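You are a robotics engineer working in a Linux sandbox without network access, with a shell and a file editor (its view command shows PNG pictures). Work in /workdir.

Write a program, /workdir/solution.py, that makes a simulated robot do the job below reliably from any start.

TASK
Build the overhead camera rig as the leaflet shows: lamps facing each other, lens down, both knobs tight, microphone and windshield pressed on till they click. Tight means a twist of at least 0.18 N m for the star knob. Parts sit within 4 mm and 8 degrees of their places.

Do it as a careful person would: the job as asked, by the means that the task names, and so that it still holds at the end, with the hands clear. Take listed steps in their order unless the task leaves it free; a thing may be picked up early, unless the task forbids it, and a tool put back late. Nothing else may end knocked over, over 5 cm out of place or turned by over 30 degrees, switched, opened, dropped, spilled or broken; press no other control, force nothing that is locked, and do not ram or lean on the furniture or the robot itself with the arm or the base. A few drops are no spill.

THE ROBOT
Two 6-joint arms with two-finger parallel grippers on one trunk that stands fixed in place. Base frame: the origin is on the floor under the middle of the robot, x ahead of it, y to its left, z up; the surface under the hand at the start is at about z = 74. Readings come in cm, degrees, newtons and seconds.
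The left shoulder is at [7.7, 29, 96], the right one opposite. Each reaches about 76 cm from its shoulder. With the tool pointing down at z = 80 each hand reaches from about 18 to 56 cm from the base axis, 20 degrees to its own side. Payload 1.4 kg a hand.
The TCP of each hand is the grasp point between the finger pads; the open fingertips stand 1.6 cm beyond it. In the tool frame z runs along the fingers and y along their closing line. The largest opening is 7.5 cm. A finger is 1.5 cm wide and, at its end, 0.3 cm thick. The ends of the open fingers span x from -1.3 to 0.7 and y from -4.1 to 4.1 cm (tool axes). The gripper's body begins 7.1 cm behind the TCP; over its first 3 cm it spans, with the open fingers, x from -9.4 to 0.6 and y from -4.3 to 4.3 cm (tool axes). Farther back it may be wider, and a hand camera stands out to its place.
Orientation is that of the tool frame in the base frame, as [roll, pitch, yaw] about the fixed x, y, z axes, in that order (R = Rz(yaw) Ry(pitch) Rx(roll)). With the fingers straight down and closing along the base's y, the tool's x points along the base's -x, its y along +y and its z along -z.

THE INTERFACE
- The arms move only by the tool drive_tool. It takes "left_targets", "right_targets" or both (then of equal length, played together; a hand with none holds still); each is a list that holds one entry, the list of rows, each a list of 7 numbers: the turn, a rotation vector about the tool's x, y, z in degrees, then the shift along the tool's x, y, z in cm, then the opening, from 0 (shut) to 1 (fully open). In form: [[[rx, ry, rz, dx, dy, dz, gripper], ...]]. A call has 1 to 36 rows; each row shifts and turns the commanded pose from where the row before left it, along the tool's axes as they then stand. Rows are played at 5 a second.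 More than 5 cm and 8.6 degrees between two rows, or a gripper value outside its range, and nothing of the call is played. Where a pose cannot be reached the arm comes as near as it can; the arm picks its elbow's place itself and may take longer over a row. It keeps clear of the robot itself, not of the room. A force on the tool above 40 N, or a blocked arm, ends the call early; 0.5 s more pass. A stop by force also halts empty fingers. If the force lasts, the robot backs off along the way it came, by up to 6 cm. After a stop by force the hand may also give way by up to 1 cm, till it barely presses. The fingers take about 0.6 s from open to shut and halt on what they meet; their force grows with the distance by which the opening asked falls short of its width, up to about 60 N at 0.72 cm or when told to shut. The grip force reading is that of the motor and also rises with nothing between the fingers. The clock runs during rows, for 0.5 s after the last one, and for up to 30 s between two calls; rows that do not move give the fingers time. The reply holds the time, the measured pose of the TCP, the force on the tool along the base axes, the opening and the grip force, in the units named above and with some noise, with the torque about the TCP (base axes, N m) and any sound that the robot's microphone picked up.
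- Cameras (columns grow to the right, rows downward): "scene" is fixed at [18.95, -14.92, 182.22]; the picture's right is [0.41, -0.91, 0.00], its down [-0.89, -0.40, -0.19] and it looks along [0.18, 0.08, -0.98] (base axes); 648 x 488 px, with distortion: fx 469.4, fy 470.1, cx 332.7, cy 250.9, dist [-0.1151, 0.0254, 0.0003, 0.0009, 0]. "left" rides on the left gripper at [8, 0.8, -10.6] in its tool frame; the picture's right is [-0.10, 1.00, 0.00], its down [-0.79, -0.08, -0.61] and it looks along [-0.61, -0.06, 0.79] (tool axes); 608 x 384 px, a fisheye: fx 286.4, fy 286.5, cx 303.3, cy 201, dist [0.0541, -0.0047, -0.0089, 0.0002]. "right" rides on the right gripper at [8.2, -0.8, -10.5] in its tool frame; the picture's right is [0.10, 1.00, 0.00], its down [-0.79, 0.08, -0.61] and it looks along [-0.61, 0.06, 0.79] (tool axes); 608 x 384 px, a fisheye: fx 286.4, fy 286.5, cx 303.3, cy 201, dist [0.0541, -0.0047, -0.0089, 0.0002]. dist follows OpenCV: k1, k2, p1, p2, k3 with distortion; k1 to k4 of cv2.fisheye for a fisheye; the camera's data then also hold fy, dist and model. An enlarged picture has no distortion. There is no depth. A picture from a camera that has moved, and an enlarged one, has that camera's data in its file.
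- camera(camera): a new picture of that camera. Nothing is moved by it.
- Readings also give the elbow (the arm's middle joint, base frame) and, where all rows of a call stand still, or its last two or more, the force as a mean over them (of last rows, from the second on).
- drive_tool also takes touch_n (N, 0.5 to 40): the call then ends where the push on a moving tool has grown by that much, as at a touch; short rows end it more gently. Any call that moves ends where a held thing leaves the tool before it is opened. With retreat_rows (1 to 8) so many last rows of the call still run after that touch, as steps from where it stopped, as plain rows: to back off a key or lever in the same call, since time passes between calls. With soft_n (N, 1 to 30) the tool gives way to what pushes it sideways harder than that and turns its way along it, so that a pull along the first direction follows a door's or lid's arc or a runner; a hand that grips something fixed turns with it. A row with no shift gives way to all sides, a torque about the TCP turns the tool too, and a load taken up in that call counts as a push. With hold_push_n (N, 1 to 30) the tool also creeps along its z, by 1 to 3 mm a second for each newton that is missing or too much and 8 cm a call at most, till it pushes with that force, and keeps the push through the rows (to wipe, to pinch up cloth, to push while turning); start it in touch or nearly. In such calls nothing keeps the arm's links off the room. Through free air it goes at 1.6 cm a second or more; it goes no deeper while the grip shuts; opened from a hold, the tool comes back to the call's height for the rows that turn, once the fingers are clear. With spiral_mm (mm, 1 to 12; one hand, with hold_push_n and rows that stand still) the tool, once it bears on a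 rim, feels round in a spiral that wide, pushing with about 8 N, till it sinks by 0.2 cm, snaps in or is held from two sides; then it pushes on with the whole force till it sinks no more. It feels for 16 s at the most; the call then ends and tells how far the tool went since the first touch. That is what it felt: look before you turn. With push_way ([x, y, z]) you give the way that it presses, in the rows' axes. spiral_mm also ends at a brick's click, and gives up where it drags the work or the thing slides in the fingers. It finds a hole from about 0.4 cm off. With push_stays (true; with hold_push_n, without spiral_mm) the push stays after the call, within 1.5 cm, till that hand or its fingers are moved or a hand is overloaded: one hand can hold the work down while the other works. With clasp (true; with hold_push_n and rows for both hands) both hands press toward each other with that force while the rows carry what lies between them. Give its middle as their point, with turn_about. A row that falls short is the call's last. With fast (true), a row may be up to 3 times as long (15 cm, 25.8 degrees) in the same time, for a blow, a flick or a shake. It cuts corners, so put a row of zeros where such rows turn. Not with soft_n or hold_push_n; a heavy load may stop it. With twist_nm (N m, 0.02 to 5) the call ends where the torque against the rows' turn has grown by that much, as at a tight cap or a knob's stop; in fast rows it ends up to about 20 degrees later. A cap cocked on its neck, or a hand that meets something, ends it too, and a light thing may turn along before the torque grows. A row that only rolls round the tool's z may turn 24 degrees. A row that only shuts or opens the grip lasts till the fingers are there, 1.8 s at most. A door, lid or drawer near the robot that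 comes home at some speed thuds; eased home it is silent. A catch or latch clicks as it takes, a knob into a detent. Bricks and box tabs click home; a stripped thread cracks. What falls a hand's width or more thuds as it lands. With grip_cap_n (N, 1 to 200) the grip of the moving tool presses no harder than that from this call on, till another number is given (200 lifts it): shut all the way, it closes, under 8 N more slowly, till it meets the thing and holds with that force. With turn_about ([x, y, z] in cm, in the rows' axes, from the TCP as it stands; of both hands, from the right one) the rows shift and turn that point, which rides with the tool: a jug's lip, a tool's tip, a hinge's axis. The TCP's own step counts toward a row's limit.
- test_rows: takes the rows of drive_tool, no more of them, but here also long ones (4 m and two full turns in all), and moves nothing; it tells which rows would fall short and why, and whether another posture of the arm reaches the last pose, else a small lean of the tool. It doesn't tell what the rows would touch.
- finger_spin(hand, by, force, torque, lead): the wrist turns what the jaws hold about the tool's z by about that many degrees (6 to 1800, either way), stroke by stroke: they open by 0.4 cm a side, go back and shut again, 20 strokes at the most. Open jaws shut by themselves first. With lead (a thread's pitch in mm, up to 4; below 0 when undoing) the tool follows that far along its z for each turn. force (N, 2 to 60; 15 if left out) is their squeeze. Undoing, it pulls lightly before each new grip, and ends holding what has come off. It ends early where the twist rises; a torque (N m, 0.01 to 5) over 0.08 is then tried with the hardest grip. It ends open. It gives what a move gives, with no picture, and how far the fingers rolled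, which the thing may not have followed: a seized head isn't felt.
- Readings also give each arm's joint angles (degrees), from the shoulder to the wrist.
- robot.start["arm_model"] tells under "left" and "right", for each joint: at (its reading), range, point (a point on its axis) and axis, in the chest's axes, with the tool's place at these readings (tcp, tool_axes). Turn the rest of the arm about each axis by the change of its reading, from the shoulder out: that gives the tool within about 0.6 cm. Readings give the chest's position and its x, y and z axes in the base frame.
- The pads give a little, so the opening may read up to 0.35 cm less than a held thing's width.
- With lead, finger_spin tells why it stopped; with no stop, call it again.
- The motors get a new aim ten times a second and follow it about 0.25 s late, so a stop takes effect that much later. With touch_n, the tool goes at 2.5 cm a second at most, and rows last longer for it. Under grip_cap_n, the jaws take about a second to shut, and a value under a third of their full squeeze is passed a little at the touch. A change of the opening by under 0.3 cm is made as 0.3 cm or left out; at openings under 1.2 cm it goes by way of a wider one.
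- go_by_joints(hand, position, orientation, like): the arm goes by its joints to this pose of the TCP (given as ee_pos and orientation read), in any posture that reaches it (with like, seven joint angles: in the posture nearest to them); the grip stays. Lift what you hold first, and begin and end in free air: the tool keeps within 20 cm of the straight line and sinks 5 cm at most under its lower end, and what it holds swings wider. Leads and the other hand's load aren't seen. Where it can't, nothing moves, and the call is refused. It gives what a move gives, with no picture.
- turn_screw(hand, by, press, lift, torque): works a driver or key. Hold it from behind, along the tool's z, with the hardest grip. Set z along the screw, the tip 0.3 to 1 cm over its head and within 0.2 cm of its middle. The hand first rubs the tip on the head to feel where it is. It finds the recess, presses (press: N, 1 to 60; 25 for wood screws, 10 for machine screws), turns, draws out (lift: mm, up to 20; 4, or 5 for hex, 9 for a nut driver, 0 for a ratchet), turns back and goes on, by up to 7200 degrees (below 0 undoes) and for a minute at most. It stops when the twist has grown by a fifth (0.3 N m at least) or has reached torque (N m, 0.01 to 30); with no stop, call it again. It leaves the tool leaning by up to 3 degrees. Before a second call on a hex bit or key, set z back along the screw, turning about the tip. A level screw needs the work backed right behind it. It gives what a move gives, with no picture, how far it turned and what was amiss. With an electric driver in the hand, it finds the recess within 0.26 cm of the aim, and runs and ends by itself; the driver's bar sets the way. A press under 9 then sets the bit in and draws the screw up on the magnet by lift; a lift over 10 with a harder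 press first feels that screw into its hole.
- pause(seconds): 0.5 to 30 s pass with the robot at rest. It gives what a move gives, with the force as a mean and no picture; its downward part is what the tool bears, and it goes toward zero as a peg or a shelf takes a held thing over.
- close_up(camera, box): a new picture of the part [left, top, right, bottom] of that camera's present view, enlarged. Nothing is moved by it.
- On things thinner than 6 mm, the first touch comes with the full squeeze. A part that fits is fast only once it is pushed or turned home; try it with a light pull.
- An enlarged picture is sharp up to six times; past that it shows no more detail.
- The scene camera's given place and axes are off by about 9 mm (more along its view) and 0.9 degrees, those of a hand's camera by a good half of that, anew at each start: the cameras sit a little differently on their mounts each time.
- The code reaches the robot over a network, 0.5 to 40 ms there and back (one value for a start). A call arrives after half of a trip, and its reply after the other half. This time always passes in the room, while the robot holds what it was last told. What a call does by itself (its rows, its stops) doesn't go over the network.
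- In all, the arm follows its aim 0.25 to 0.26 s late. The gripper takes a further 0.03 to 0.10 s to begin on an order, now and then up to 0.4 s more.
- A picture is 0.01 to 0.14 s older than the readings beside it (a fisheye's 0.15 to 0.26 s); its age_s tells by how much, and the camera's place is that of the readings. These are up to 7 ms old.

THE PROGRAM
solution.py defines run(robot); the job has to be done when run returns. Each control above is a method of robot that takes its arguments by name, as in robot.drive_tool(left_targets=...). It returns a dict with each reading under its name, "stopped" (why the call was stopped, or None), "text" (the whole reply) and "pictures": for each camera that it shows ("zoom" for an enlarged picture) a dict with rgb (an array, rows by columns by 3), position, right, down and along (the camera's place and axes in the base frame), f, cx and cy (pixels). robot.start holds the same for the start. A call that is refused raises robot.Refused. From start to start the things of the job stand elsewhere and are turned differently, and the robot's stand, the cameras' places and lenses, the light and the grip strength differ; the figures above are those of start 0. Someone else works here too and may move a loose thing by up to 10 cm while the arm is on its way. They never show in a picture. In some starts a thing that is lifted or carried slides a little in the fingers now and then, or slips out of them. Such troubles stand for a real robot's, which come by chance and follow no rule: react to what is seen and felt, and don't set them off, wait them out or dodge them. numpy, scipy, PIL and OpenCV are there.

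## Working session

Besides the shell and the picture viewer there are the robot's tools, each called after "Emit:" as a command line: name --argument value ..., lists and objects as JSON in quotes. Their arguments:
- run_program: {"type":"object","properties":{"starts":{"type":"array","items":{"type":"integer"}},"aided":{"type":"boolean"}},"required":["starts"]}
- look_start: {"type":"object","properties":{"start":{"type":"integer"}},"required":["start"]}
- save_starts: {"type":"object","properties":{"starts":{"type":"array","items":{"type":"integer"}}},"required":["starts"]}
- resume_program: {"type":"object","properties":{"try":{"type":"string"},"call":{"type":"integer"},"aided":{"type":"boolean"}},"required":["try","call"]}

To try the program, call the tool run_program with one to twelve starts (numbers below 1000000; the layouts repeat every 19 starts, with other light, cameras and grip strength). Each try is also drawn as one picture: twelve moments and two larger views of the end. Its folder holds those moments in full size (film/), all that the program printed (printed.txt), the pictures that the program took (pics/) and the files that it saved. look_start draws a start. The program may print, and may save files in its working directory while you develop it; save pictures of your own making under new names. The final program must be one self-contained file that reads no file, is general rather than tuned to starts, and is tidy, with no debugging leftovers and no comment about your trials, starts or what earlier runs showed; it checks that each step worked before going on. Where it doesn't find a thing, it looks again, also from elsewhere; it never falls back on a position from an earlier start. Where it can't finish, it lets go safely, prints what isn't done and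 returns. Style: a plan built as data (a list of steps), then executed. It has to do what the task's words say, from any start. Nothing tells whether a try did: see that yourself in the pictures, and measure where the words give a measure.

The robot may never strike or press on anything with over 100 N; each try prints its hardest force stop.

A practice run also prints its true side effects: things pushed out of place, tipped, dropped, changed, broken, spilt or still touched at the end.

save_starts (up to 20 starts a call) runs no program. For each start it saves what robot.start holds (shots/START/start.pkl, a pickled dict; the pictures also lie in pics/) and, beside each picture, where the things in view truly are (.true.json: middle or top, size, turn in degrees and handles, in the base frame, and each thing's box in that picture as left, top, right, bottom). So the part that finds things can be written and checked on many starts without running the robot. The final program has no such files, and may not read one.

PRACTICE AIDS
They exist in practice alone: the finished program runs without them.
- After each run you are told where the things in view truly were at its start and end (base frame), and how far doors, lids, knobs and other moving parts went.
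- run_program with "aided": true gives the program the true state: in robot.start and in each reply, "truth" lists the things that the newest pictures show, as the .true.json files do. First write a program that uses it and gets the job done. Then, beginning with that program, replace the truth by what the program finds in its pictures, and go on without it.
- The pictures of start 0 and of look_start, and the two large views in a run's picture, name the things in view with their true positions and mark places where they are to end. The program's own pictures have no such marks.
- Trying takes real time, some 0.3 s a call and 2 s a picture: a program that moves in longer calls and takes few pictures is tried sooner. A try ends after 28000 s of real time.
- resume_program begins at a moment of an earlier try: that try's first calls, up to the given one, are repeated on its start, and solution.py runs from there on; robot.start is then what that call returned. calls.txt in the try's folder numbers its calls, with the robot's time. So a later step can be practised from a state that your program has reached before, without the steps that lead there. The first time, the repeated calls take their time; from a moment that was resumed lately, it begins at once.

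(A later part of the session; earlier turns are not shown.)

```bash
cd /workdir && cat dev/src/g_robot.py dev/src/h_eyes.py
```

```text
# ------------------------------------------------------------------------------------- robot

class Driver:
    """Moves the arms and takes pictures."""

    def __init__(self, robot):
        self.robot = robot
        self.arms = [Arm(name, robot.start) for name in ('left', 'right')]
        self.scene = Scene(self.arms)
        self.clicks = 0

    def play(self, arm, aims, **options):
        """Gives the motors one aim for each row. Tells why they were stopped, if they were."""
        for some in np.array_split(np.array(aims), (len(aims) + 35) // 36):
            rows = []
            for aim in some:
                step = delta(arm.aim, aim)
                shift, turning = step[:3].round(2), step[3:].round(1)
                arm.aim = arm.aim @ motion([*shift, *turning])
                rows.append(np.r_[turning, shift, arm.opening].tolist())
            reply = self.robot.drive_tool(**{arm.name + '_targets': [rows]}, **options)
            self.clicks += reply['text'].count('snap')
            for each in self.arms:
                each.read(reply)
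            if reply['stopped']:
                return reply['stopped']
        return None

    def follow(self, arm, angles, pace, **options):
        """Leads the motors' aim through a close series of joint angles, at most `pace` cm a row, and rests there."""
        angles = np.vstack([joints_for(arm.side, arm.aim), angles])
        poses = links(arm.side, angles)[-1]
        steps = delta(poses[:-1], poses[1:])
        rows = np.r_[0, np.cumsum(np.maximum(length(steps[:, :3]) / pace, length(steps[:, 3:]) / min(8, 3 * pace)))]
        stops = np.r_[np.linspace(0, rows[-1], int(rows[-1]) + 2)[1:], rows[-1], rows[-1]]
        angles = np.stack([np.interp(stops, rows, joint) for joint in angles.T], -1)
        return self.play(arm, links(arm.side, angles)[-1], **options)

    def glide(self, arm, angles, pace):
        """Moves through free air, with each joint's aim as far ahead as its friction needs."""
        arm.feel_free()
        last = angles[-1] - angles[-20]
        if stopped := self.follow(arm, angles + np.where(np.abs(last) > FRICTION / 8, FRICTION * np.sign(last), arm.lead), pace):
            raise Mishap('the arm was stopped: ' + stopped)

    def travel(self, arm, goal):
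        """Brings the arm to the joint angles `goal` by a free way."""
        for tolerance in (1, 1.5, 2, 3):
            miss = delta(arm.true_pose(goal), arm.true_pose(arm.q))
            if length(miss[:3]) < tolerance and length(miss[3:]) < 2.5 * tolerance:
                return
            arm.correct(arm.bent_pose())
            arm.located = False
            path = plan_path(self.scene, arm, goal)
            self.glide(arm, np.vstack([np.linspace(a, b, 60) for a, b in zip(path, path[1:])]), 4)
            arm.feel_free()
        raise Mishap('the arm does not get there')

    def line(self, arm, T):
        """Joint angles along the straight line from the tool to the true pose T."""
        return arm.solve(arm.tool.T @ motion(np.linspace(0, 1, 20)[:, None] * delta(arm.tool.T, T)))

    def slide(self, arm, T, pace=1.0):
        arm.feel_free()
        self.glide(arm, self.line(arm, T), pace)

    def settle(self, arm, T, tolerance=.1, pace=1.0):
        """Slides to T, and then makes up for what the soft joints leave over."""
        for _ in range(4):
            self.slide(arm, T, pace)
            arm.feel_free()
            miss = T[:3, 3] - arm.tool.T[:3, 3]
            note('      settle', miss * 10, length(delta(T, arm.tool.T)[3:]), arm.force, level=3)  #dbg
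            if length(miss * [1, 1, .5]) < tolerance and length(delta(T, arm.tool.T)[3:]) < 10 * tolerance:
                break

    def bear(self, arm, T, point, force):
        """The motors' aim with which the tool, held at the true pose T, exerts a force at a point."""
        q = arm.solve(T)
        return q + joint_torques(arm.side, q, point, force) * (1 / STIFFNESS + arm.errors[12:18])

    def press(self, arm, T, point, force):
        """Presses straight down. Aiming the tool lower instead would make the soft wrist shove sideways."""
        way = arm.solve(raised(-1)(T)) - arm.solve(T)
        aim = self.bear(arm, T, point, -force * UP) + np.where(np.abs(way) > .15, FRICTION * np.sign(way), arm.lead)
        return self.follow(arm, np.linspace(joints_for(arm.side, arm.aim), aim, 20), 1.2)

    def rub(self, arm, poses, point, forces, **options):
        """Takes the tool through a series of poses, one a row, while it exerts a force or a series of them."""
        way = np.diff(arm.solve(poses), axis=0, prepend=[arm.q])
        aims = [self.bear(arm, T, point, force) for T, force in zip(poses, np.broadcast_to(forces, (len(poses), 3)))]
        aims = links(arm.side, aims + FRICTION * np.clip(way / .05, -1, 1))[-1]
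        return self.play(arm, [*aims, aims[-1], aims[-1]], **options)

    def relax(self, arm):
        """Takes the strain off the arm where it stands."""
        for _ in range(2):
            if np.abs(arm.strain / STIFFNESS).max() > .5:
                self.follow(arm, np.linspace(joints_for(arm.side, arm.aim), arm.solve(arm.tool.T), 20), 2.5)

    def open_to(self, arm, gap):
        arm.opening = min(gap / FULL_GAP, 1.0)
        self.play(arm, [arm.aim])

    def shut(self, arm, force):
        arm.opening = 0.0
        self.play(arm, [arm.aim] * 3, grip_cap_n=force)

    def look(self, arm, points=None):
        """A view from the arm's camera; a close one if there are points to be shown."""
        screen = self.scene.other(arm).screen()
        if points is None:
            return View(self.robot.camera(camera=arm.name)['pictures'][arm.name], arm, screen)
        pixels = arm.pixels(points)
        middle, half = (pixels.min(0) + pixels.max(0)) / 2, np.clip(np.ptp(pixels, axis=0).max() / 2, 45, 185)
        middle = np.clip(middle, half, arm.lens.size - half)
        region = np.r_[middle - half, middle + half].astype(int).tolist()
        return View(self.robot.close_up(camera=arm.name, box=region)['pictures']['zoom'], arm, screen)


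# Joint angles, alike for both arms: where an arm waits and watches, and from where it surveys the table.
PARK = np.array([-5, -10, 94, 76, 84, -35.0])
ASIDE = np.array([-25, 7, 82, 76, 70, -50.0])
SURVEY = np.array([ASIDE, (-24, -24, 114, 77, 88, 10), (-8, -24, 114, 75, 70, 18), (14, -27, 115, 76, 90, 3),
                   (17, -19, 111, 57, 84, -6), (38, 5, 83, 78, 90, 10), (42, 28, 55, 78, 100, 45),
                   (8, 25, 62, 76, 85, -25), PARK])


class Surveyor(Driver):
    """Finds out where things are, and where the arms truly are."""

    def __init__(self, robot):
        super().__init__(robot)
        self.rig, self.surveys = None, 0
        self.letdowns = []      # where a close look did not show the kind of thing that was expected

    def all_of(self, kind):
        return [thing for thing in self.scene.things if thing.kind is kind]

    def sight_fingers(self, arm):
        """Measures how the camera sits on the hand."""
        tips = apply(arm.tool.T, box((-3, 1), 9, (-2, 1.6)))
        for points, reaches in ((None, (1.6, 1, .6, .3, .1)), (tips, (.2, .1, .05))):
            prior = {arm.camera: spread(arm.camera, (.4, .3, .7), .4, arm.camera.world)}
            result = fit([self.look(arm, points)], [arm.fingers], [], prior, reaches)
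        if result.support[arm.fingers] < .5:
            arm.camera.T = arm.given_mount
            return
        arm.mount_sighting = arm.camera.T, result.covariance(arm.camera) + np.diag([.03] * 3 + [.1] * 3) ** 2

    def sight_rig(self, wide):
        """Where the rig is seen from a wide view and a close one; and the camera's pose on it, with its covariance."""
        T = spot_rig(wide)
        if T is None:
            return None
        rig, close = Thing(BASE, T), self.look(wide.arm, apply(T, BASE.shape.bounds)).freeze()
        result = fit([close], [rig], [], {close.camera: spread(close.camera, 2, 3)}, (.3, .15, .08, .05))
        relative = inv(T) @ close.camera.T
        return (T, relative, result.covariance(close.camera)) if result.support[rig] > .45 else None

    def survey(self):
        """Looks the table over from many sides, calibrates the arms, and finds whatever is not yet known.

        Each further survey looks from other places."""
        views, sightings = [], []
        places = SURVEY + min(self.surveys, 1) * np.random.default_rng(self.surveys).uniform(-8, 8, SURVEY.shape)
        self.surveys += 1
        for arm in self.arms:
            self.travel(arm, PARK)
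        for arm in self.arms:
            for q in places:
                if self.surveys > 1 and (arm.slack(q) < 2 or self.scene.clearance(arm, q, arm.gap) < MARGIN):
                    continue
                self.travel(arm, q)
                if arm.mount_sighting is None:
                    self.sight_fingers(arm)
                view = self.look(arm).freeze()
                view.classes = classify(view, self.arms)
                views.append(view)
                if self.rig is None and (sighting := self.sight_rig(view)):
                    sightings.append((view, *sighting))
            self.travel(arm, PARK)
        if self.rig is None:
            self.calibrate(sightings)
        for view in views:
            view.camera.T = view.arm.camera_pose(view.q, view.arm.errors)
        keep('survey', views)  #dbg
        self.take_stock(Evidence(views))

    def calibrate(self, sightings):
        """Places the rig, which stands fixed, and fits the arms to it."""
        if len(sightings) < 4:
            raise Mishap('the base of the rig is not found')
        x, y, yaw = np.median([(*T[:2, 3], np.arctan2(T[1, 0], T[0, 0])) for _, T, _, _ in sightings], 0)
        self.rig = Thing(BASE, at(x, y, TABLE) @ rz(np.degrees(yaw)))
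        self.scene.things.append(self.rig)
        for _ in range(3):
            self.rig.T = at(*-np.mean([arm.errors[:2] for arm in self.arms], 0)) @ self.rig.T
            for arm in self.arms:
                arm.sightings = [(view.q, self.rig.T @ relative, covariance)
                                 for view, _, relative, covariance in sightings if view.arm is arm]
                arm.learn()
        for arm in self.arms:  #dbg
            note(arm.name, len(arm.sightings), arm.errors, np.abs([delta(arm.camera_pose(q, arm.errors), T) for q, T, _ in arm.sightings]).max(0))  #dbg
        note('rig', self.rig.T[:2, 3], np.degrees(self.rig.T[1, 0]))  #dbg

    def take_stock(self, evidence):
        """Forgets the loose things that are not where they were, and searches for all that are missing."""
        for thing in [thing for thing in self.scene.things if thing.stance in (on_table, in_slot)]:
            was = thing.T
            if self.match(evidence, thing, [was]) < .35:
                self.lose(thing)
            elif length(delta(was, thing.T)[:3]) < .5:
                thing.T = was
        for thing in self.scene.things:
            evidence.take(thing)
        for i, kind in enumerate(INVENTORY):
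            if len(self.all_of(kind)) <= INVENTORY[:i].count(kind) and (thing := self.search(evidence, kind)):
                self.scene.things.append(thing)
                evidence.take(thing)
        self.scene.furnish(*evidence.clutter())

    def match(self, evidence, thing, poses):
        """Fits a thing to the survey's views from the best of some poses, and tells how well they bear it out."""
        views = evidence.best_views(thing.middle)
        result, rivals = best_fit(views, [thing], self.scene.things, {}, (1.2, .7, .4, .2, .1), poses)
        thing.rivals = (rivals or thing.rivals)[:4]
        return result.support[thing]

    def candidates(self, evidence, kind):
        """Things of a kind where there may be one, each with a score and its likely poses."""
        for block in self.all_of(BLOCK_OF.get(kind)):
            filled = [thing.T[0, 3] for thing in self.scene.things if thing.parent is block]
            yield from [(1, Thing(kind, slot, block, in_slot), [slot])
                        for slot in SLOTS if all(abs(x - slot[0, 3]) > 1 for x in filled)]
        yield from ((score, Thing(kind, poses[0], None, on_table), poses)
                    for score, poses in evidence.guesses(kind) if score > .35)

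    def search(self, evidence, kind):
        """The best match for a kind of thing among all that is not yet accounted for, or None."""
        best, merit = None, 0
        for score, thing, poses in self.candidates(evidence, kind):
            if .8 * score < merit:
                break
            support = self.match(evidence, thing, poses)
            if thing.parent is None and .25 < support < .66 and (support + .15) * score > merit:
                support = self.match(evidence, thing, thing.variants())
            note(f'   {kind.name} {thing.world[:2, 3].round(1)} score {score:.2f} support {support:.2f}', level=3)  #dbg
            score *= .6 ** sum(other is kind and length(spot - thing.middle) < 3 for other, spot in self.letdowns)
            if support > .3 and score * support > merit:
                best, merit = thing, score * support
        note(kind.name, best and best.world[:2, 3], round(merit, 2), level=2)  #dbg
        return best

    def bodies(self):
        return self.scene.things + [part for arm in self.arms for part in (arm.fingers, arm.palm)]

    def reach(self, arm, T):
        """Brings the tool to the true pose T, once the other arm has made room."""
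        other = self.scene.other(arm)
        arm.correct(arm.bent_pose())
        for rest in (PARK, ASIDE):
            self.travel(other, rest)
            if apart(arm.balls(arm.solve(T), arm.gap, arm.held), other.bulk()) > 6:
                break
        self.travel(arm, arm.solve(T))

    def watch(self, arm, points, elsewhere=False):
        """Brings the arm to where its camera has a good view of the points, if there is such a place."""
        q = plan_lookout(self.scene, arm, points, elsewhere)
        if q is not None:
            with suppress(Mishap):
                self.travel(arm, q)

    def locate(self, view):
        """Corrects a hand's pose by what a wide view shows of the rig, and refines the arm's calibration."""
        arm, view = view.arm, copy(view).freeze()
        prior = {view.camera: 6 * arm.uncertainty(np.eye(4))}
        result = fit([view], [self.rig], self.bodies(), prior, (1.4, .8, .4, .2, .1))
        note('   locate', arm.name, result.support[self.rig], delta(arm.tool.T, view.camera.T @ inv(arm.camera.T)), level=2)  #dbg
        if result.support[self.rig] > .55:
            arm.sightings.append((arm.q, view.camera.T, result.covariance(view.camera)))
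            arm.learn()
            arm.correct(view.camera.T @ inv(arm.camera.T))
        arm.located = True

    def shown_to(self, arm, regions):
        """Those of the regions that lie in the open before the arm's camera."""
        eye, screen = arm.camera.world[:3, 3], self.scene.other(arm).screen()
        return [points for points in regions if arm.lens.shows(arm.pixels(points.mean(0)), 20)
                and length(points.mean(0) - eye) < 50 and not screened(eye, points, screen).all()]

    def measure(self, things, regions, reaches, poses=None):
        """Fits things, and the hands' poses, to views of some regions. Tells how well the first is seen, or 0."""
        thing, things, views = things[0], list(dict.fromkeys([*things, self.rig])), []
        for arm in self.arms:
            if self.shown_to(arm, regions):
                views.append(self.look(arm))
                if not arm.located:
                    self.locate(views[-1])
                views += [self.look(arm, points) for points in self.shown_to(arm, regions)]
        if not views:
            return 0
        priors = {view.arm.tool: view.arm.uncertainty(inv(view.arm.camera.T)) for view in views}
        priors.update({other: other.stance(other) for other in things[1:] if other.stance})
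        before = {frame: frame.T for frame in (thing, *priors)}
        result, _ = best_fit(views, things, self.bodies(), priors, reaches, poses or [thing.T])
        note('   measure', thing.kind.name, np.array([result.clearest[t] for t in things]), 'moved', delta(before[thing], thing.T), *[f'{a.name} {delta(before[a.tool], a.tool.T)}' for a in self.arms if a.tool in before], level=2)  #dbg
        snap(thing.kind.name, views, things, self.bodies())  #dbg
        if result.clearest[thing] < .5:
            for frame, T in before.items():
                frame.T = T
            return 0
        for arm in self.arms:
            arm.correct(arm.tool.T)
        return result.clearest[thing]

    def lose(self, thing):
        """Forgets a thing, and all that stands on it, so that it is searched for anew."""
        self.scene.things = [other for other in self.scene.things if not other.rides_on(thing)]
        for arm in self.arms:
            if arm.held is thing:
                arm.held = None

    def doubt(self, thing):
        """Forgets a thing that is not as it seemed, so that other places are favoured in the next search."""
        self.letdowns.append((thing.kind, thing.middle))
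        self.lose(thing.parent if thing.stance is in_slot else thing)

    def confirm(self, thing):
        """Looks closely whether a loose thing is still where it was, and refines its pose."""
        things, reaches = [thing] + [thing.parent] * (thing.parent is not None), (1, .5, .25, .12, .06)
        support = self.measure(things, [thing.region], reaches, [thing.T, *thing.rivals])
        if support < .68 and thing.parent is None:
            support = self.measure(things, [thing.region], (1.6, *reaches), thing.variants())
        if not support:
            self.doubt(thing)
            raise Mishap(f'the {thing.kind.name} is no longer where it was')
        thing.rivals = []
```

```bash
cd /workdir && cat dev/src/i_hands.py dev/src/j_plan.py dev/src/y_exp.py
```

```text
THREAD, LEAD = .58, .1      # how far a knob goes down its stud in all, and with each turn
TIGHT = .32                 # N m as read: the twist that is asked for, and a margin for the wrist's friction
KNOB_GAP = 4.3


class Fitter(Surveyor):
    """Takes parts, sets them down and puts them in their seats."""

    def grasp(self, thing, leg):
        arm, grasp, was = leg.arm, inv(thing.world) @ leg.pick, thing.middle
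        self.open_to(arm, leg.width + SPARE)
        self.reach(arm, backed(standoff(thing.shape, leg.hold, leg.width + SPARE))(leg.pick))
        self.confirm(thing)
        if length(thing.middle - was) > 1.2:
            raise Mishap(f'the {thing.kind.name} has shifted')
        self.settle(arm, thing.world @ grasp, .13, 1.5)
        self.shut(arm, thing.kind.squeeze)
        note('   shut', arm.gap, 'for', leg.width)  #dbg
        if abs(arm.gap - leg.width + .15) > min(.55, .6 * leg.width):
            self.withdraw(arm, thing, leg.width + SPARE)
            raise Mishap(f'the fingers missed the {thing.kind.name}')
        arm.held, thing.parent, thing.T, thing.stance = thing, arm.tool, inv(leg.hold), in_hand

    def lift(self, arm, height=LIFT):
        self.relax(arm)
        self.slide(arm, raised(height)(arm.tool.T))

    def check_hold(self, arm, guides=(), regions=None, reaches=(.8, .4, .2, .1, .05)):
        """Measures how the part sits in the hand, along with the things that it is to be lined up with."""
        thing = arm.held
        things, regions = [thing, *guides], regions or [thing.region]
        swivels = [at(z=dz) @ ry(angle) @ thing.T for angle in (0, 15, -15, 30, -30) for dz in (0, 1)]
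        if arm.gap < .1 or not (self.measure(things, regions, reaches)
                                or self.measure(things, regions, (1.5, .8, .4, .2, .1, .05), swivels)):
            raise Mishap(f'the {thing.kind.name} is not seen in the hand')

    def best_pose(self, arm, poses, ways):
        """Of like poses for the held part, the one that suits the arm best."""
        thing, gap = arm.held, arm.gap + RELEASE
        ways = ways + ways_out(thing.shape, inv(thing.T), gap, len(poses))
        cost = self.scene.rate(arm, poses @ inv(thing.T), gap, ways, [thing])
        note('   best pose', cost.min(initial=np.inf))  #dbg
        if not np.isfinite(cost).any():
            raise Mishap(f'the {thing.kind.name} cannot be put there as it is held')
        return poses[cost.argmin()]

    def withdraw(self, arm, thing, gap):
        self.open_to(arm, gap)
        self.slide(arm, backed(standoff(thing.shape, inv(thing.world) @ arm.tool.T, gap))(arm.tool.T), 1.5)

    def let_go(self, arm, parent, stance):
        self.relax(arm)
        thing, arm.held = arm.held, None
        thing.attach(parent)
        thing.stance = stance
        self.withdraw(arm, thing, arm.gap + RELEASE + .15)

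    def set_down(self, arm, places):
        """Puts the held part down in the best of some poses."""
        thing = arm.held
        place = self.best_pose(arm, combine(places, thing.kind.symmetries[::3 if thing.kind.round else 1]), [raised(LIFT)])
        self.reach(arm, raised(LIFT)(place) @ inv(thing.T))
        with suppress(Mishap):
            self.check_hold(arm)
        self.settle(arm, raised(.5)(place) @ inv(thing.T), .2)
        self.press(arm, raised(-.15)(place) @ inv(thing.T), thing.middle, .5)
        self.let_go(arm, None, on_table)
        thing.T = place

    def sight_seat(self, arm, seat, guides, reaches=(.4, .15, .06, .04)):
        """Measures the held part against its seat, and gives the shift and the turn by which it is off."""
        kind = arm.held.kind
        top = delta(seat.world, arm.held.world)[2] + min(kind.shape.high[2], 9)
        regions = [apply(seat.world @ at(x), box(6, 6, (kind.depth - 2, top))) for x in kind.mouths]
        self.check_hold(arm, guides, regions, reaches)
        return delta(seat.world, arm.held.world)

    def hover(self, arm, seat, height, tolerance):
        """Holds the part at a height over its seat's mouth. `seat` is a frame on the thing that takes the part."""
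        self.settle(arm, raised(arm.held.kind.depth + height)(seat.world) @ inv(arm.held.T), tolerance)

    def line_up(self, arm, seat, guides):
        """Brings the held part just over its seat, till sight and the motors' readings agree on where it is."""
        for height in (.9, .6, .6):
            self.hover(arm, seat, height, .2)
            expected = delta(seat.world, arm.held.world)
            surprise = self.sight_seat(arm, seat, guides) - expected
            note('   line up', height, expected, surprise)  #dbg
            if length(surprise[:3]) < .12 and length(surprise[3:]) < 1:
                break

    def sink(self, arm, seat, limit):
        """Lowers the held part along its seat's axis, pressing as hard as needed up to a limit."""
        thing, force, clicks = arm.held, 1.0, self.clicks
        height = delta(seat.world, thing.world)[2]
        for _ in range(30):
            goal = max(height - (.2 if force > 1 else .8), -.1)
            stopped = self.press(arm, raised(goal)(seat.world) @ inv(thing.T), seat.world[:3, 3], force)
            was, height = height, delta(seat.world, thing.world)[2]
            note('     sink', force, delta(seat.world, thing.world), arm.force, level=2)  #dbg
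            if stopped or self.clicks > clicks:
                break
            if was - height < .2 or height < .1:
                if force >= limit or (force > 1 and height < .1 and not thing.kind.clicks):
                    break
                force = min(1.4 * force + 2, limit)
        self.relax(arm)

    def land(self, arm, seat, attempt):
        """Sets the held part lightly on its seat's mouth, a little farther off the middle with each attempt."""
        spot = Frame(rz(137.5 * attempt) @ at(.04 * attempt ** .5) @ rz(-137.5 * attempt), seat)
        self.hover(arm, spot, .35, .1)
        self.press(arm, raised(arm.held.kind.depth - .2)(spot.world) @ inv(arm.held.T), seat.world[:3, 3], 1.7)

    def tip_in(self, arm, seat, attempt):
        """Dips a corner of the held part into its seat, pushes it into the seat's corner and rights the part there."""
        thing, kind, options = arm.held, arm.held.kind, []
        # Per stage: tilt, distance from the walls, height over the rim, push toward each wall and push down.
        stages = [(6, .3, .35, 0, 0), (6, .3, -.45, 0, 1.2), (6, 0, -.45, 2.2, 1.2), (3, 0, -.45, 2.2, 1.7),
                  (0, 0, -.45, 2, 2), (0, 0, -.6, 0, 2)]
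        tilt, back, height, side, down = np.vstack([np.linspace(a, b, 5) for a, b in zip(stages, stages[1:])]).T
        for x, y in (1, 1), (-1, -1), (1, -1), (-1, 1):
            corner = pose(np.multiply(kind.corner, [x, y, 1]))
            poses = at(-x * back, -y * back, kind.depth + height) @ corner @ rx(-y * tilt) @ ry(x * tilt) @ inv(corner)
            poses, forces = seat.world @ poses @ inv(thing.T), np.c_[x * side, y * side, -down] @ seat.world[:3, :3].T
            q = arm.solve(poses[[0, 9]])
            room = min(arm.slack(q).min(), 4 * self.scene.clearance(arm, q[0], arm.gap, other_arm=False))
            options.append((room, poses, forces))
        options.sort(key=lambda option: -option[0])
        _, poses, forces = options[attempt % max(1, sum(option[0] > 2 for option in options))]
        self.settle(arm, poses[0], .15)
        self.rub(arm, poses, seat.world[:3, 3], forces)

    def sunk(self, arm, seat):
        """How far the held part is in its seat's mouth, or in the least entered of its mouths."""
        kind = arm.held.kind
        note('     at', delta(seat.world, arm.held.world), arm.force, level=2)  #dbg
        return kind.depth - apply(inv(seat.world) @ arm.held.world, [(x, 0, 0) for x in kind.mouths])[:, 2].max()

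    def enter(self, arm, seat, guides):
        """Gets the held part into its seat's mouth, by sight and then by feel."""
        kind = arm.held.kind
        for attempt in range(24):
            if attempt % 4 == 0:
                self.line_up(arm, seat, guides)
            (self.tip_in if kind.corner else self.land)(arm, seat, attempt)
            if self.sunk(arm, seat) > .15:
                miss = self.sight_seat(arm, seat, guides)
                if self.sunk(arm, seat) > .2 and length(miss[:2]) < .35 and length(miss[3:5]) < 3:
                    return
            self.lift(arm, self.sunk(arm, seat) + .7)
        raise Mishap(f'the {kind.name} does not go into its seat')

    def swing_range(self, arm, seat):
        """Where a stroke of the hand about the seat's axis can end, and how long it can be (in whole lobes)."""
        angles = np.arange(-180, 181, 5)
        q = arm.solve(swung(seat.world, angles)(arm.tool.T))
        room = self.scene.clearance(arm, q, KNOB_GAP, [arm.held])
        blocked = (arm.slack(q) < 1) | (room < min(room[angles == 0] - .25, .1))
        low = angles[blocked & (angles < 0)].max(initial=-185) + 20
        high = angles[blocked & (angles > 0)].min(initial=185) - 5
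        stroke = 60 * min((high - low) // 60, 3)
        note('   swing', low, high, stroke)  #dbg
        if stroke < 60 or low > -10:
            raise Mishap('there is no room to turn the knob')
        return max(low, -stroke), stroke

    def screw(self, arm, seat):
        """Turns the held knob down its stud, stroke by stroke, till it bears a twist of TIGHT."""
        self.travel(self.scene.other(arm), PARK)
        end, stroke = self.swing_range(arm, seat)
        hold = rz(delta(seat.world, arm.held.world)[5]) @ inv(arm.held.T)
        angle, turned = 0, 0

        def swing(to, force, **options):
            """Gives the angle that the hand has got to."""
            angles = np.linspace(angle, to, int(abs(to - angle) / 7) + 2)[1:]
            poses = seat.world @ at(z=max(THREAD - turned / 360 * LEAD, 0)) @ rz(angles) @ hold
            self.rub(arm, poses, seat.world[:3, 3], -force * UP, **options)
            return to + delta(seat.world @ rz(to), arm.tool.T @ inv(hold))[5]

        while turned < 1.5 * 360 * THREAD / LEAD:
            was, angle = angle, swing(end, 3, twist_nm=.3)
            turned += was - angle
            note('     stroke', turned, delta(seat.world, arm.tool.T @ inv(hold)), arm.torque, arm.gap, level=2)  #dbg
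            for _ in range(2 if angle > end + 4 or arm.torque[2] > .2 else 0):
                self.shut(arm, 60)
                angle = swing(angle - 9, 1)
                note('     nudge', delta(seat.world, arm.tool.T @ inv(hold)), arm.torque, arm.strain, arm.gap, level=2)  #dbg
                if arm.torque[2] > TIGHT and turned > 180 * THREAD / LEAD:
                    return
            self.relax(arm)
            self.open_to(arm, KNOB_GAP)
            angle = swing(angle + 60 * ((end + stroke + 3 - angle) // 60), 0)
            self.shut(arm, 20)
            if arm.gap < 2.3:
                self.lose(arm.held)
                raise Mishap('the knob has come off')
        raise Mishap('the knob does not get tight')

    def insert(self, arm, seat, guides):
        """Pushes the held part home."""
        kind, clicks = arm.held.kind, self.clicks
        self.enter(arm, seat, guides)
        for extra in (1, 1.3, 1.3):
            if self.clicks == clicks:
                self.sink(arm, seat, kind.push * extra)
            if kind.clicks and self.clicks > clicks:
                return
            miss = self.sight_seat(arm, seat, guides)
            note('   sunk', miss, self.clicks - clicks)  #dbg
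            if miss[2] < .3 and not kind.clicks:
                return
        self.lift(arm, self.sunk(arm, seat) + 1)
        raise Mishap(f'the {kind.name} does not go home')

    def inspect(self, thing, seat, guides):
        """Whether a part that has been let go sits in its seat. In doubt, it is looked at again from elsewhere."""
        home, seen = inv(thing.parent.world) @ seat.world, False
        for arm in None, *self.arms:
            if arm:
                self.watch(arm, thing.region, elsewhere=True)
            if self.measure([thing, *guides], [thing.region], (.5, .25, .12, .06), [home, home @ at(z=.5), thing.T]):
                miss, seen = delta(seat.world, thing.world), True
                note('   seated', miss)  #dbg
                if length(miss[:3]) < .27 and length(miss[3:5 if thing.kind.round else 6]) < 4:
                    return True
        if not seen:
            self.lose(thing)
        return False


# ---------------------------------------------------------------------------------- the plan

@dataclass(eq=False)
class Step:
    name: str
    kind: Kind
    on: tuple           # the part that takes it, or the two that it spans
    place: np.ndarray   # its pose there
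    guides: tuple = ()  # further parts that it is lined up with


PLAN = [
    Step('microphone', MICROPHONE, ('base',), at(6.75, -7, 1.65)),
    Step('windshield', WINDSHIELD, ('microphone',), at(z=3.8)),
    Step('right lamp', LAMP, ('base',), at(-5.5, -12, 1.65)),
    Step('left lamp', LAMP, ('base',), at(-5.5, 12, 1.65) @ rz(180)),
    Step('blue filter', BLUE_FILTER, ('right lamp',), at(0, .82, 4.1)),
    Step('orange filter', ORANGE_FILTER, ('left lamp',), at(0, .82, 4.1)),
    Step('right post', POST, ('base',), at(1.94, -13, 1.65)),
    Step('left post', POST, ('base',), at(1.94, 13, 1.65)),
    Step('cross bar', BAR, ('right post', 'left post'), at(z=15)),
    Step('right knob', KNOB, ('right post',), at(z=16), ('cross bar',)),
    Step('left knob', KNOB, ('left post',), at(z=16), ('cross bar',)),
    Step('cradle', CRADLE, ('cross bar',), at()),
    Step('camera', CAMERA, ('cradle',), at(z=.4)),
]


ATTEMPTS = 8


class Builder(Fitter):
    """Carries out the plan."""

    def __init__(self, robot):
        super().__init__(robot)
        self.built = {}

    def part_for(self, step):
        """The loose part of the step's kind that is in hand, else the rightmost, as the plan takes that side first."""
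        loose = [thing for thing in self.all_of(step.kind) if thing not in self.built.values()]
        return min(loose, key=lambda thing: (thing.stance not in (in_hand, in_seat), thing.world[1, 3]), default=None)

    def seat_for(self, step):
        places = [Frame(step.place, self.built.get(name, self.rig)) for name in step.on]
        return Span(*places) if len(places) == 2 else places[0]

    @contextmanager
    def foresee(self, step):
        """Makes the scene, for a while, what it will be when a step is due."""
        things, built = self.scene.things, self.built
        self.built = dict(built)
        for earlier in PLAN[len(built):PLAN.index(step)]:
            part = self.part_for(earlier)
            self.built[earlier.name] = Thing(earlier.kind, self.seat_for(earlier).world)
            self.scene.things = [thing for thing in self.scene.things if thing is not part] + [self.built[earlier.name]]
        try:
            yield
        finally:
            self.scene.things, self.built = things, built

    def shut_in(self, step):
        """The later steps, each with its part, whose parts would be hard to get at once this step is done."""
        def pick_cost(thing, when):
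            with self.foresee(when):
                return min(rate_picks(self.scene, arm, thing).cost.min() for arm in self.arms)

        following = PLAN[PLAN.index(step) + 1:]
        for later in following:
            with self.foresee(later):
                thing = self.part_for(later)
            if thing and min(pick_cost(thing, later), pick_cost(thing, following[0])) > pick_cost(thing, step) + 4:
                yield later, thing

    def take(self, thing, step, direct=True):
        """Picks up a step's part. Gives the arm if it can seat the part; else the part is set down in a better place."""
        near = self.arms[int(thing.middle[1] < 0)]
        self.travel(self.scene.other(near), PARK)
        self.watch(near, thing.region)
        self.confirm(thing)
        with self.foresee(step):
            seat = self.seat_for(step).world
        leg = plan_carry(self.scene, thing, seat, lambda: self.foresee(step), direct)
        if leg.arm is None:
            if direct:
                self.doubt(thing)
            raise Mishap(f'the {step.name} is out of reach')
        note('   leg', leg.arm.name, leg.cost, 'width', leg.width, 'lean', angle_between(leg.pick[:3, 2], -UP), angle_between(leg.hold[:3, 2], -UP), 'hold', leg.hold[:3, 3], 'via', None if leg.stopover is None else leg.stopover[:3, 3])  #dbg
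        height = LIFT + (thing.kind.depth if thing.stance is in_seat else 0)
        self.grasp(thing, leg)
        self.lift(leg.arm, height)
        if leg.stopover is None:
            return leg.arm
        self.set_down(leg.arm, leg.stopover)
        return None

    def fetch(self, step):
        """Gets the step's part into a hand that can seat it."""
        for _ in range(4):
            if self.part_for(step) is None:
                self.survey()
            thing = self.part_for(step)
            if thing is None:
                raise Mishap(f'the {step.name} is not found')
            if arm := next((arm for arm in self.arms if arm.held is thing), None) or self.take(thing, step):
                return arm
        raise Mishap(f'no hold is found for the {step.name}')

    def install(self, step):
        arm, kind = self.fetch(step), step.kind
        thing, place = arm.held, self.seat_for(step)
        guides = [self.built.get(name, self.rig) for name in step.on + step.guides]
        chosen = self.best_pose(arm, seat_poses(kind, place.world), seat_ways(kind, place.world))
        seat, parent = Frame(inv(place.world) @ chosen, place), guides[0] if len(step.on) == 1 else self.rig
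        self.reach(arm, raised(kind.depth + 2.5)(chosen) @ inv(thing.T))
        mouths = np.vstack([apply(chosen @ at(x), box(2.5, 2.5, (kind.depth, kind.depth + 2.5))) for x in kind.mouths])
        self.watch(self.scene.other(arm), mouths)
        self.sight_seat(arm, seat, guides, (.8, .4, .2, .1, .05))
        checkpoint(self, arm, seat, guides)  #dbg
        if kind is KNOB:
            self.enter(arm, seat, guides)
            self.screw(arm, seat)
        else:
            self.insert(arm, seat, guides)
        proven = kind is KNOB or kind.clicks
        if proven:
            thing.T = inv(arm.tool.T) @ seat.world @ rz(delta(seat.world, thing.world)[5])
        self.let_go(arm, parent, in_seat)
        if not (proven or self.inspect(thing, seat, guides)):
            raise Mishap(f'the {step.name} does not sit right')
        thing.stance, self.built[step.name] = in_place, thing

    def recover(self, put_down):
        """Gets the hands into free air after a mishap, and finds out what they still hold."""
        for arm in self.arms:
            self.relax(arm)
            if arm.held and arm.gap < .1:
                self.lose(arm.held)
            if not arm.held and arm.opening == 0:
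                self.open_to(arm, arm.gap + 2)
            if self.scene.clearance(arm, arm.q, arm.gap, load=arm.held) < .5:
                self.slide(arm, raised(2)(arm.tool.T) if arm.held else backed(2.5)(arm.tool.T))
            if arm.held and put_down:
                self.set_down(arm, stopovers(self.scene, arm.held))

    def persist(self, name, action, *arguments, attempts=ATTEMPTS):
        """Tries an action till it works, and tells whether it did."""
        for attempt in range(attempts):
            try:
                action(*arguments)
                return True
            except (Mishap, self.robot.Refused) as mishap:
                print(f'{name}: {mishap}')
                note('MISHAP', mishap); checkpoint(self)  #dbg
            with suppress(Mishap, self.robot.Refused):
                self.recover(put_down=attempt % 2 == 1 or attempt == attempts - 1)
        return False

    def build(self):
        if not self.rig and not self.persist('survey', self.survey):
            return
        for step in PLAN[len(self.built):]:
            note('==', step.name); checkpoint(self)  #dbg
            for later, thing in self.shut_in(step):
                note('   shut in', later.name)  #dbg
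                self.persist(later.name, self.take, thing, later, False, attempts=1)
            if not self.persist(step.name, self.install, step):
                return

    def finish(self):
        """Leaves the hands empty and clear of everything."""
        for arm in self.arms:
            with suppress(Mishap, self.robot.Refused):
                if arm.held:
                    self.let_go(arm, None, on_table)
                self.travel(arm, PARK)


def run(robot):
    robot = Counter(robot)  #dbg
    builder = resumed(robot) or Builder(robot)  #dbg
    builder.build()
    builder.finish()
    undone = [step.name for step in PLAN if step.name not in builder.built]
    print('Not done: ' + ', '.join(undone) if undone else 'The rig is built.')
```

```bash
cd /workdir && cat dev/src/z_debug.py dev/build.py dev/dry.py dev/lg; cat dev/resume.txt; cat dev/ed.py
```

```text
def draw(view, things, others=(), g=.7, k=1):
    im = (255 * (view.rgb / 255.) ** g).astype(np.uint8)
    im = cv2.resize(im, None, fx=k, fy=k, interpolation=cv2.INTER_CUBIC)
    for thing in things:
        e = view.edges(thing, [*things, *others], 4 / k)
        if not e: continue
        e.match(.05)
        for p, o, w in zip(e.pixels, e.misses(), e.weight):
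            cv2.circle(im, tuple(((p + .5) * k * 16 - 8).astype(int)), 14, (0, 60, 255) if abs(o) < 2.2 * e.noise and w > .2 else (255, 0, 0), -1, cv2.LINE_AA, 4)
    return im


import pickle, os, time, io
np.set_printoptions(precision=2, suppress=True, linewidth=190)
DEBUG = dict(level=3, n=0, calls=0, time=0)


def note(*a, level=1):
    if level <= DEBUG['level']:
        with open('log.txt', 'a') if DEBUG.get('file', True) else nullcontext() as f:
            print(f"[{DEBUG['calls']} {DEBUG['time']:.0f}s]", *[round(float(x), 2) if isinstance(x, (float, np.floating)) else x for x in a], file=f)


def _globals():
    G = globals(); ids = {}
    for k, v in G.items():
        if isinstance(v, (type, Kind)) and getattr(v, '__module__', None) == __name__: ids[id(v)] = k
        if isinstance(v, Kind): ids[id(v.shape)] = k + '.shape'
        if getattr(v, '__globals__', None) is G: ids[id(v)] = k
    for i, step in enumerate(PLAN): ids[id(step)] = f'PLAN[{i}]'
    return ids


def dump(obj, path):
    ids = _globals()
    class P(pickle.Pickler):
        def persistent_id(self, o):
            return 'ROBOT' if isinstance(o, Counter) else ids.get(id(o))
    with open(path, 'wb') as f: P(f).dump(obj)


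def restore(path, robot=None):
    class U(pickle.Unpickler):
        def persistent_load(self, k): return robot if k == 'ROBOT' else eval(k, globals())
    return U(open(path, 'rb')).load()


def _view_state(self):
    d = dict(self.__dict__); d['rgb'] = d['rgb'].astype(np.uint8); del d['features']
    if 'classes' in d: d['classes'] = np.packbits(d['classes'] > 0, axis=-1)
    return d
def _view_set(self, d):
    self.__dict__.update(d); self.rgb = self.rgb.astype(np.float32); self.features = cv2.GaussianBlur(self.rgb, (0, 0), .8) @ MIX.T
    if 'classes' in d: self.classes = np.unpackbits(self.classes, axis=-1)[..., :len(CLASSES) + 1] * np.uint8(255)
View.__getstate__, View.__setstate__ = _view_state, _view_set


def keep(name, obj):
    dump(obj, f"{name}_{DEBUG['calls']}.pkl")


def snap(tag, views, things, others=()):
    ims = [draw(v, things, others) for v in views]
    ims = [cv2.resize(im, None, fx=384 / im.shape[0], fy=384 / im.shape[0], interpolation=cv2.INTER_AREA) for im in ims]
    h = max(i.shape[0] for i in ims)
    cv2.imwrite(f"s{DEBUG['calls']:04d}_{tag.replace(' ', '_')}.jpg", np.hstack([np.pad(i, [(0, h - i.shape[0]), (0, 0), (0, 0)]) for i in ims])[..., ::-1])


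class Counter:
    """Counts the calls made to the robot."""
    def __init__(self, robot): self.robot, self.start, self.Refused = robot, robot.start, robot.Refused
    def __getattr__(self, name):
        def call(**kw):
            r = getattr(self.robot, name)(**kw)
            DEBUG['calls'] += 1; DEBUG['time'] = r.get('time_s', DEBUG['time'])
            if 'truth' in r: DEBUG['truth'] = r['truth']
            extra = [l for l in r['text'].split('\n') if not l.startswith(('left_', 'right_', 'chest', 'time_s', 'truth', 'left joints allow', 'right joints allow', 'stops so far'))] if name not in ('camera', 'close_up') else []
            if extra: note('   >>', ' | '.join(extra)[:400])
            return r
        return call


def resumed(robot):
    if robot.start.get('time_s', 9) > 1:
        b, first, DEBUG['calls'], rest = restore(open('/workdir/dev/resume.txt').read().strip(), robot)
        for t in b.scene.things: t.shape = t.kind.shape
        if os.path.exists('/workdir/dev/trial.py'):
            exec(open('/workdir/dev/trial.py').read(), globals())
            trial(b, *rest)
        return b


def checkpoint(builder, *rest):
    dump((builder, DEBUG.get('step'), DEBUG['calls'], rest), f"cp_{DEBUG['calls']}.pkl")
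    note('   checkpoint', level=3)
"""python dev/build.py [final] : writes solution.py from dev/src"""
import glob, re, sys
def source(final=False):
    s=''.join(open(f).read() for f in sorted(glob.glob('/workdir/dev/src/[a-y]_*.py')))
    if final:
        return ''.join(l for l in s.splitlines(True) if not l.rstrip().endswith('#dbg'))
    return s+''.join(open(f).read() for f in sorted(glob.glob('/workdir/dev/src/z_*.py')))
if __name__=='__main__':
    open('/workdir/solution.py','w').write(source('final' in sys.argv))
exec(open('/workdir/dev/lib.py').read())
DEBUG['level']=0
HAVE={int(p.split('_')[-1][:-4])%19:p for p in glob.glob('/workdir/tmp/stock_*.pkl')}
def builder(s):
    if s in HAVE:
        b=restore(HAVE[s])
    else:
        b=Builder.__new__(Builder); b.arms=[Arm(n,start(s)) for n in ('left','right')]; b.scene=Scene(b.arms); b.built={}; b.letdowns=[]
        b.scene.things=true_things(s); b.rig=b.all_of(BASE)[0]
        for t in b.scene.things:
            if t.kind is not BASE: t.stance=on_table
            if t.kind in BLOCK_OF: t.attach(b.all_of(BLOCK_OF[t.kind])[0]); t.stance=in_slot
        xy=grid(*FLOOR_PLAN); h=np.zeros(xy.shape[:2]); leaf=[t for t in truth(s) if t['name']=='leaflet']
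        if leaf:
            c=leaf[0]['centre']; d=xy[...,0]-(c[0]-9.5); h=np.where((d>0)&(abs(xy[...,1]-c[1])<22),np.minimum(1.5+2.1*d,35),0)
        h[xy[...,1]>b.rig.T[1,3]+51]=10
        b.scene.furnish(h,(h==0)&(xy[...,0]>17.5)&(xy[...,1]>b.rig.T[1,3]-52)); b.leaf=bool(leaf)
    for t in b.scene.things: t.shape=t.kind.shape
    for a in b.arms: a.q=PARK; a.correct(a.bent_pose())
    return b
def plan(b,thing,step,direct=True):
    with b.foresee(step): seat=b.seat_for(step).world
    return plan_carry(b.scene,thing,seat,lambda:b.foresee(step),direct),seat
def dry(s):
    b=builder(s); out=[]; t0=time.time()
    for step in PLAN:
        for later,thing in b.shut_in(step):
            leg,_=plan(b,thing,later,False); out.append(f'<{later.name} {leg.cost:.0f}>')
            if leg.arm: thing.T,thing.parent,thing.stance=leg.stopover,None,on_table
        thing=b.part_for(step); txt=''
        for k in range(3):
            leg,seat=plan(b,thing,step); txt+=f'{leg.cost:.0f}'+(leg.arm.name[0] if leg.arm else '')
            if leg.stopover is None: break
            thing.T,thing.parent,thing.stance=leg.stopover,None,on_table
        out.append(txt if leg.arm else f'!!{step.name}{txt}{thing.middle[:2].round()}')
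        thing.T,thing.parent,thing.stance=seat,None,in_place; b.built[step.name]=thing
    print(s,'*' if s in HAVE else ' ' if b.leaf else '?',' '.join(out),f'({time.time()-t0:.0f}s)',flush=True)
if __name__=='__main__' and len(sys.argv)>1:
    for s in eval(sys.argv[1]): dry(s)
#!/bin/bash
# dev/lg RUN [extra grep -v pattern]
grep -v -E "score|trials|settle|stops so far: [0-9]+, the hardest at [0-9]+ N$|checkpoint${2:+|$2}" /workdir/runs/$1/log.txt | cut -c1-${W:-200}
/workdir/runs/023_start43/cp_853.pkl
def sub(p,a,b,n=1):
    p='/workdir/dev/src/'+p; s=open(p).read(); assert s.count(a)>=1,(p,a); open(p,'w').write(s.replace(a,b) if n==0 else s.replace(a,b,n))
def between(p,a,b,new):
    p='/workdir/dev/src/'+p; s=open(p).read(); i=s.index(a); j=s.index(b,i) if b else len(s); open(p,'w').write(s[:i]+new+s[j:])
```

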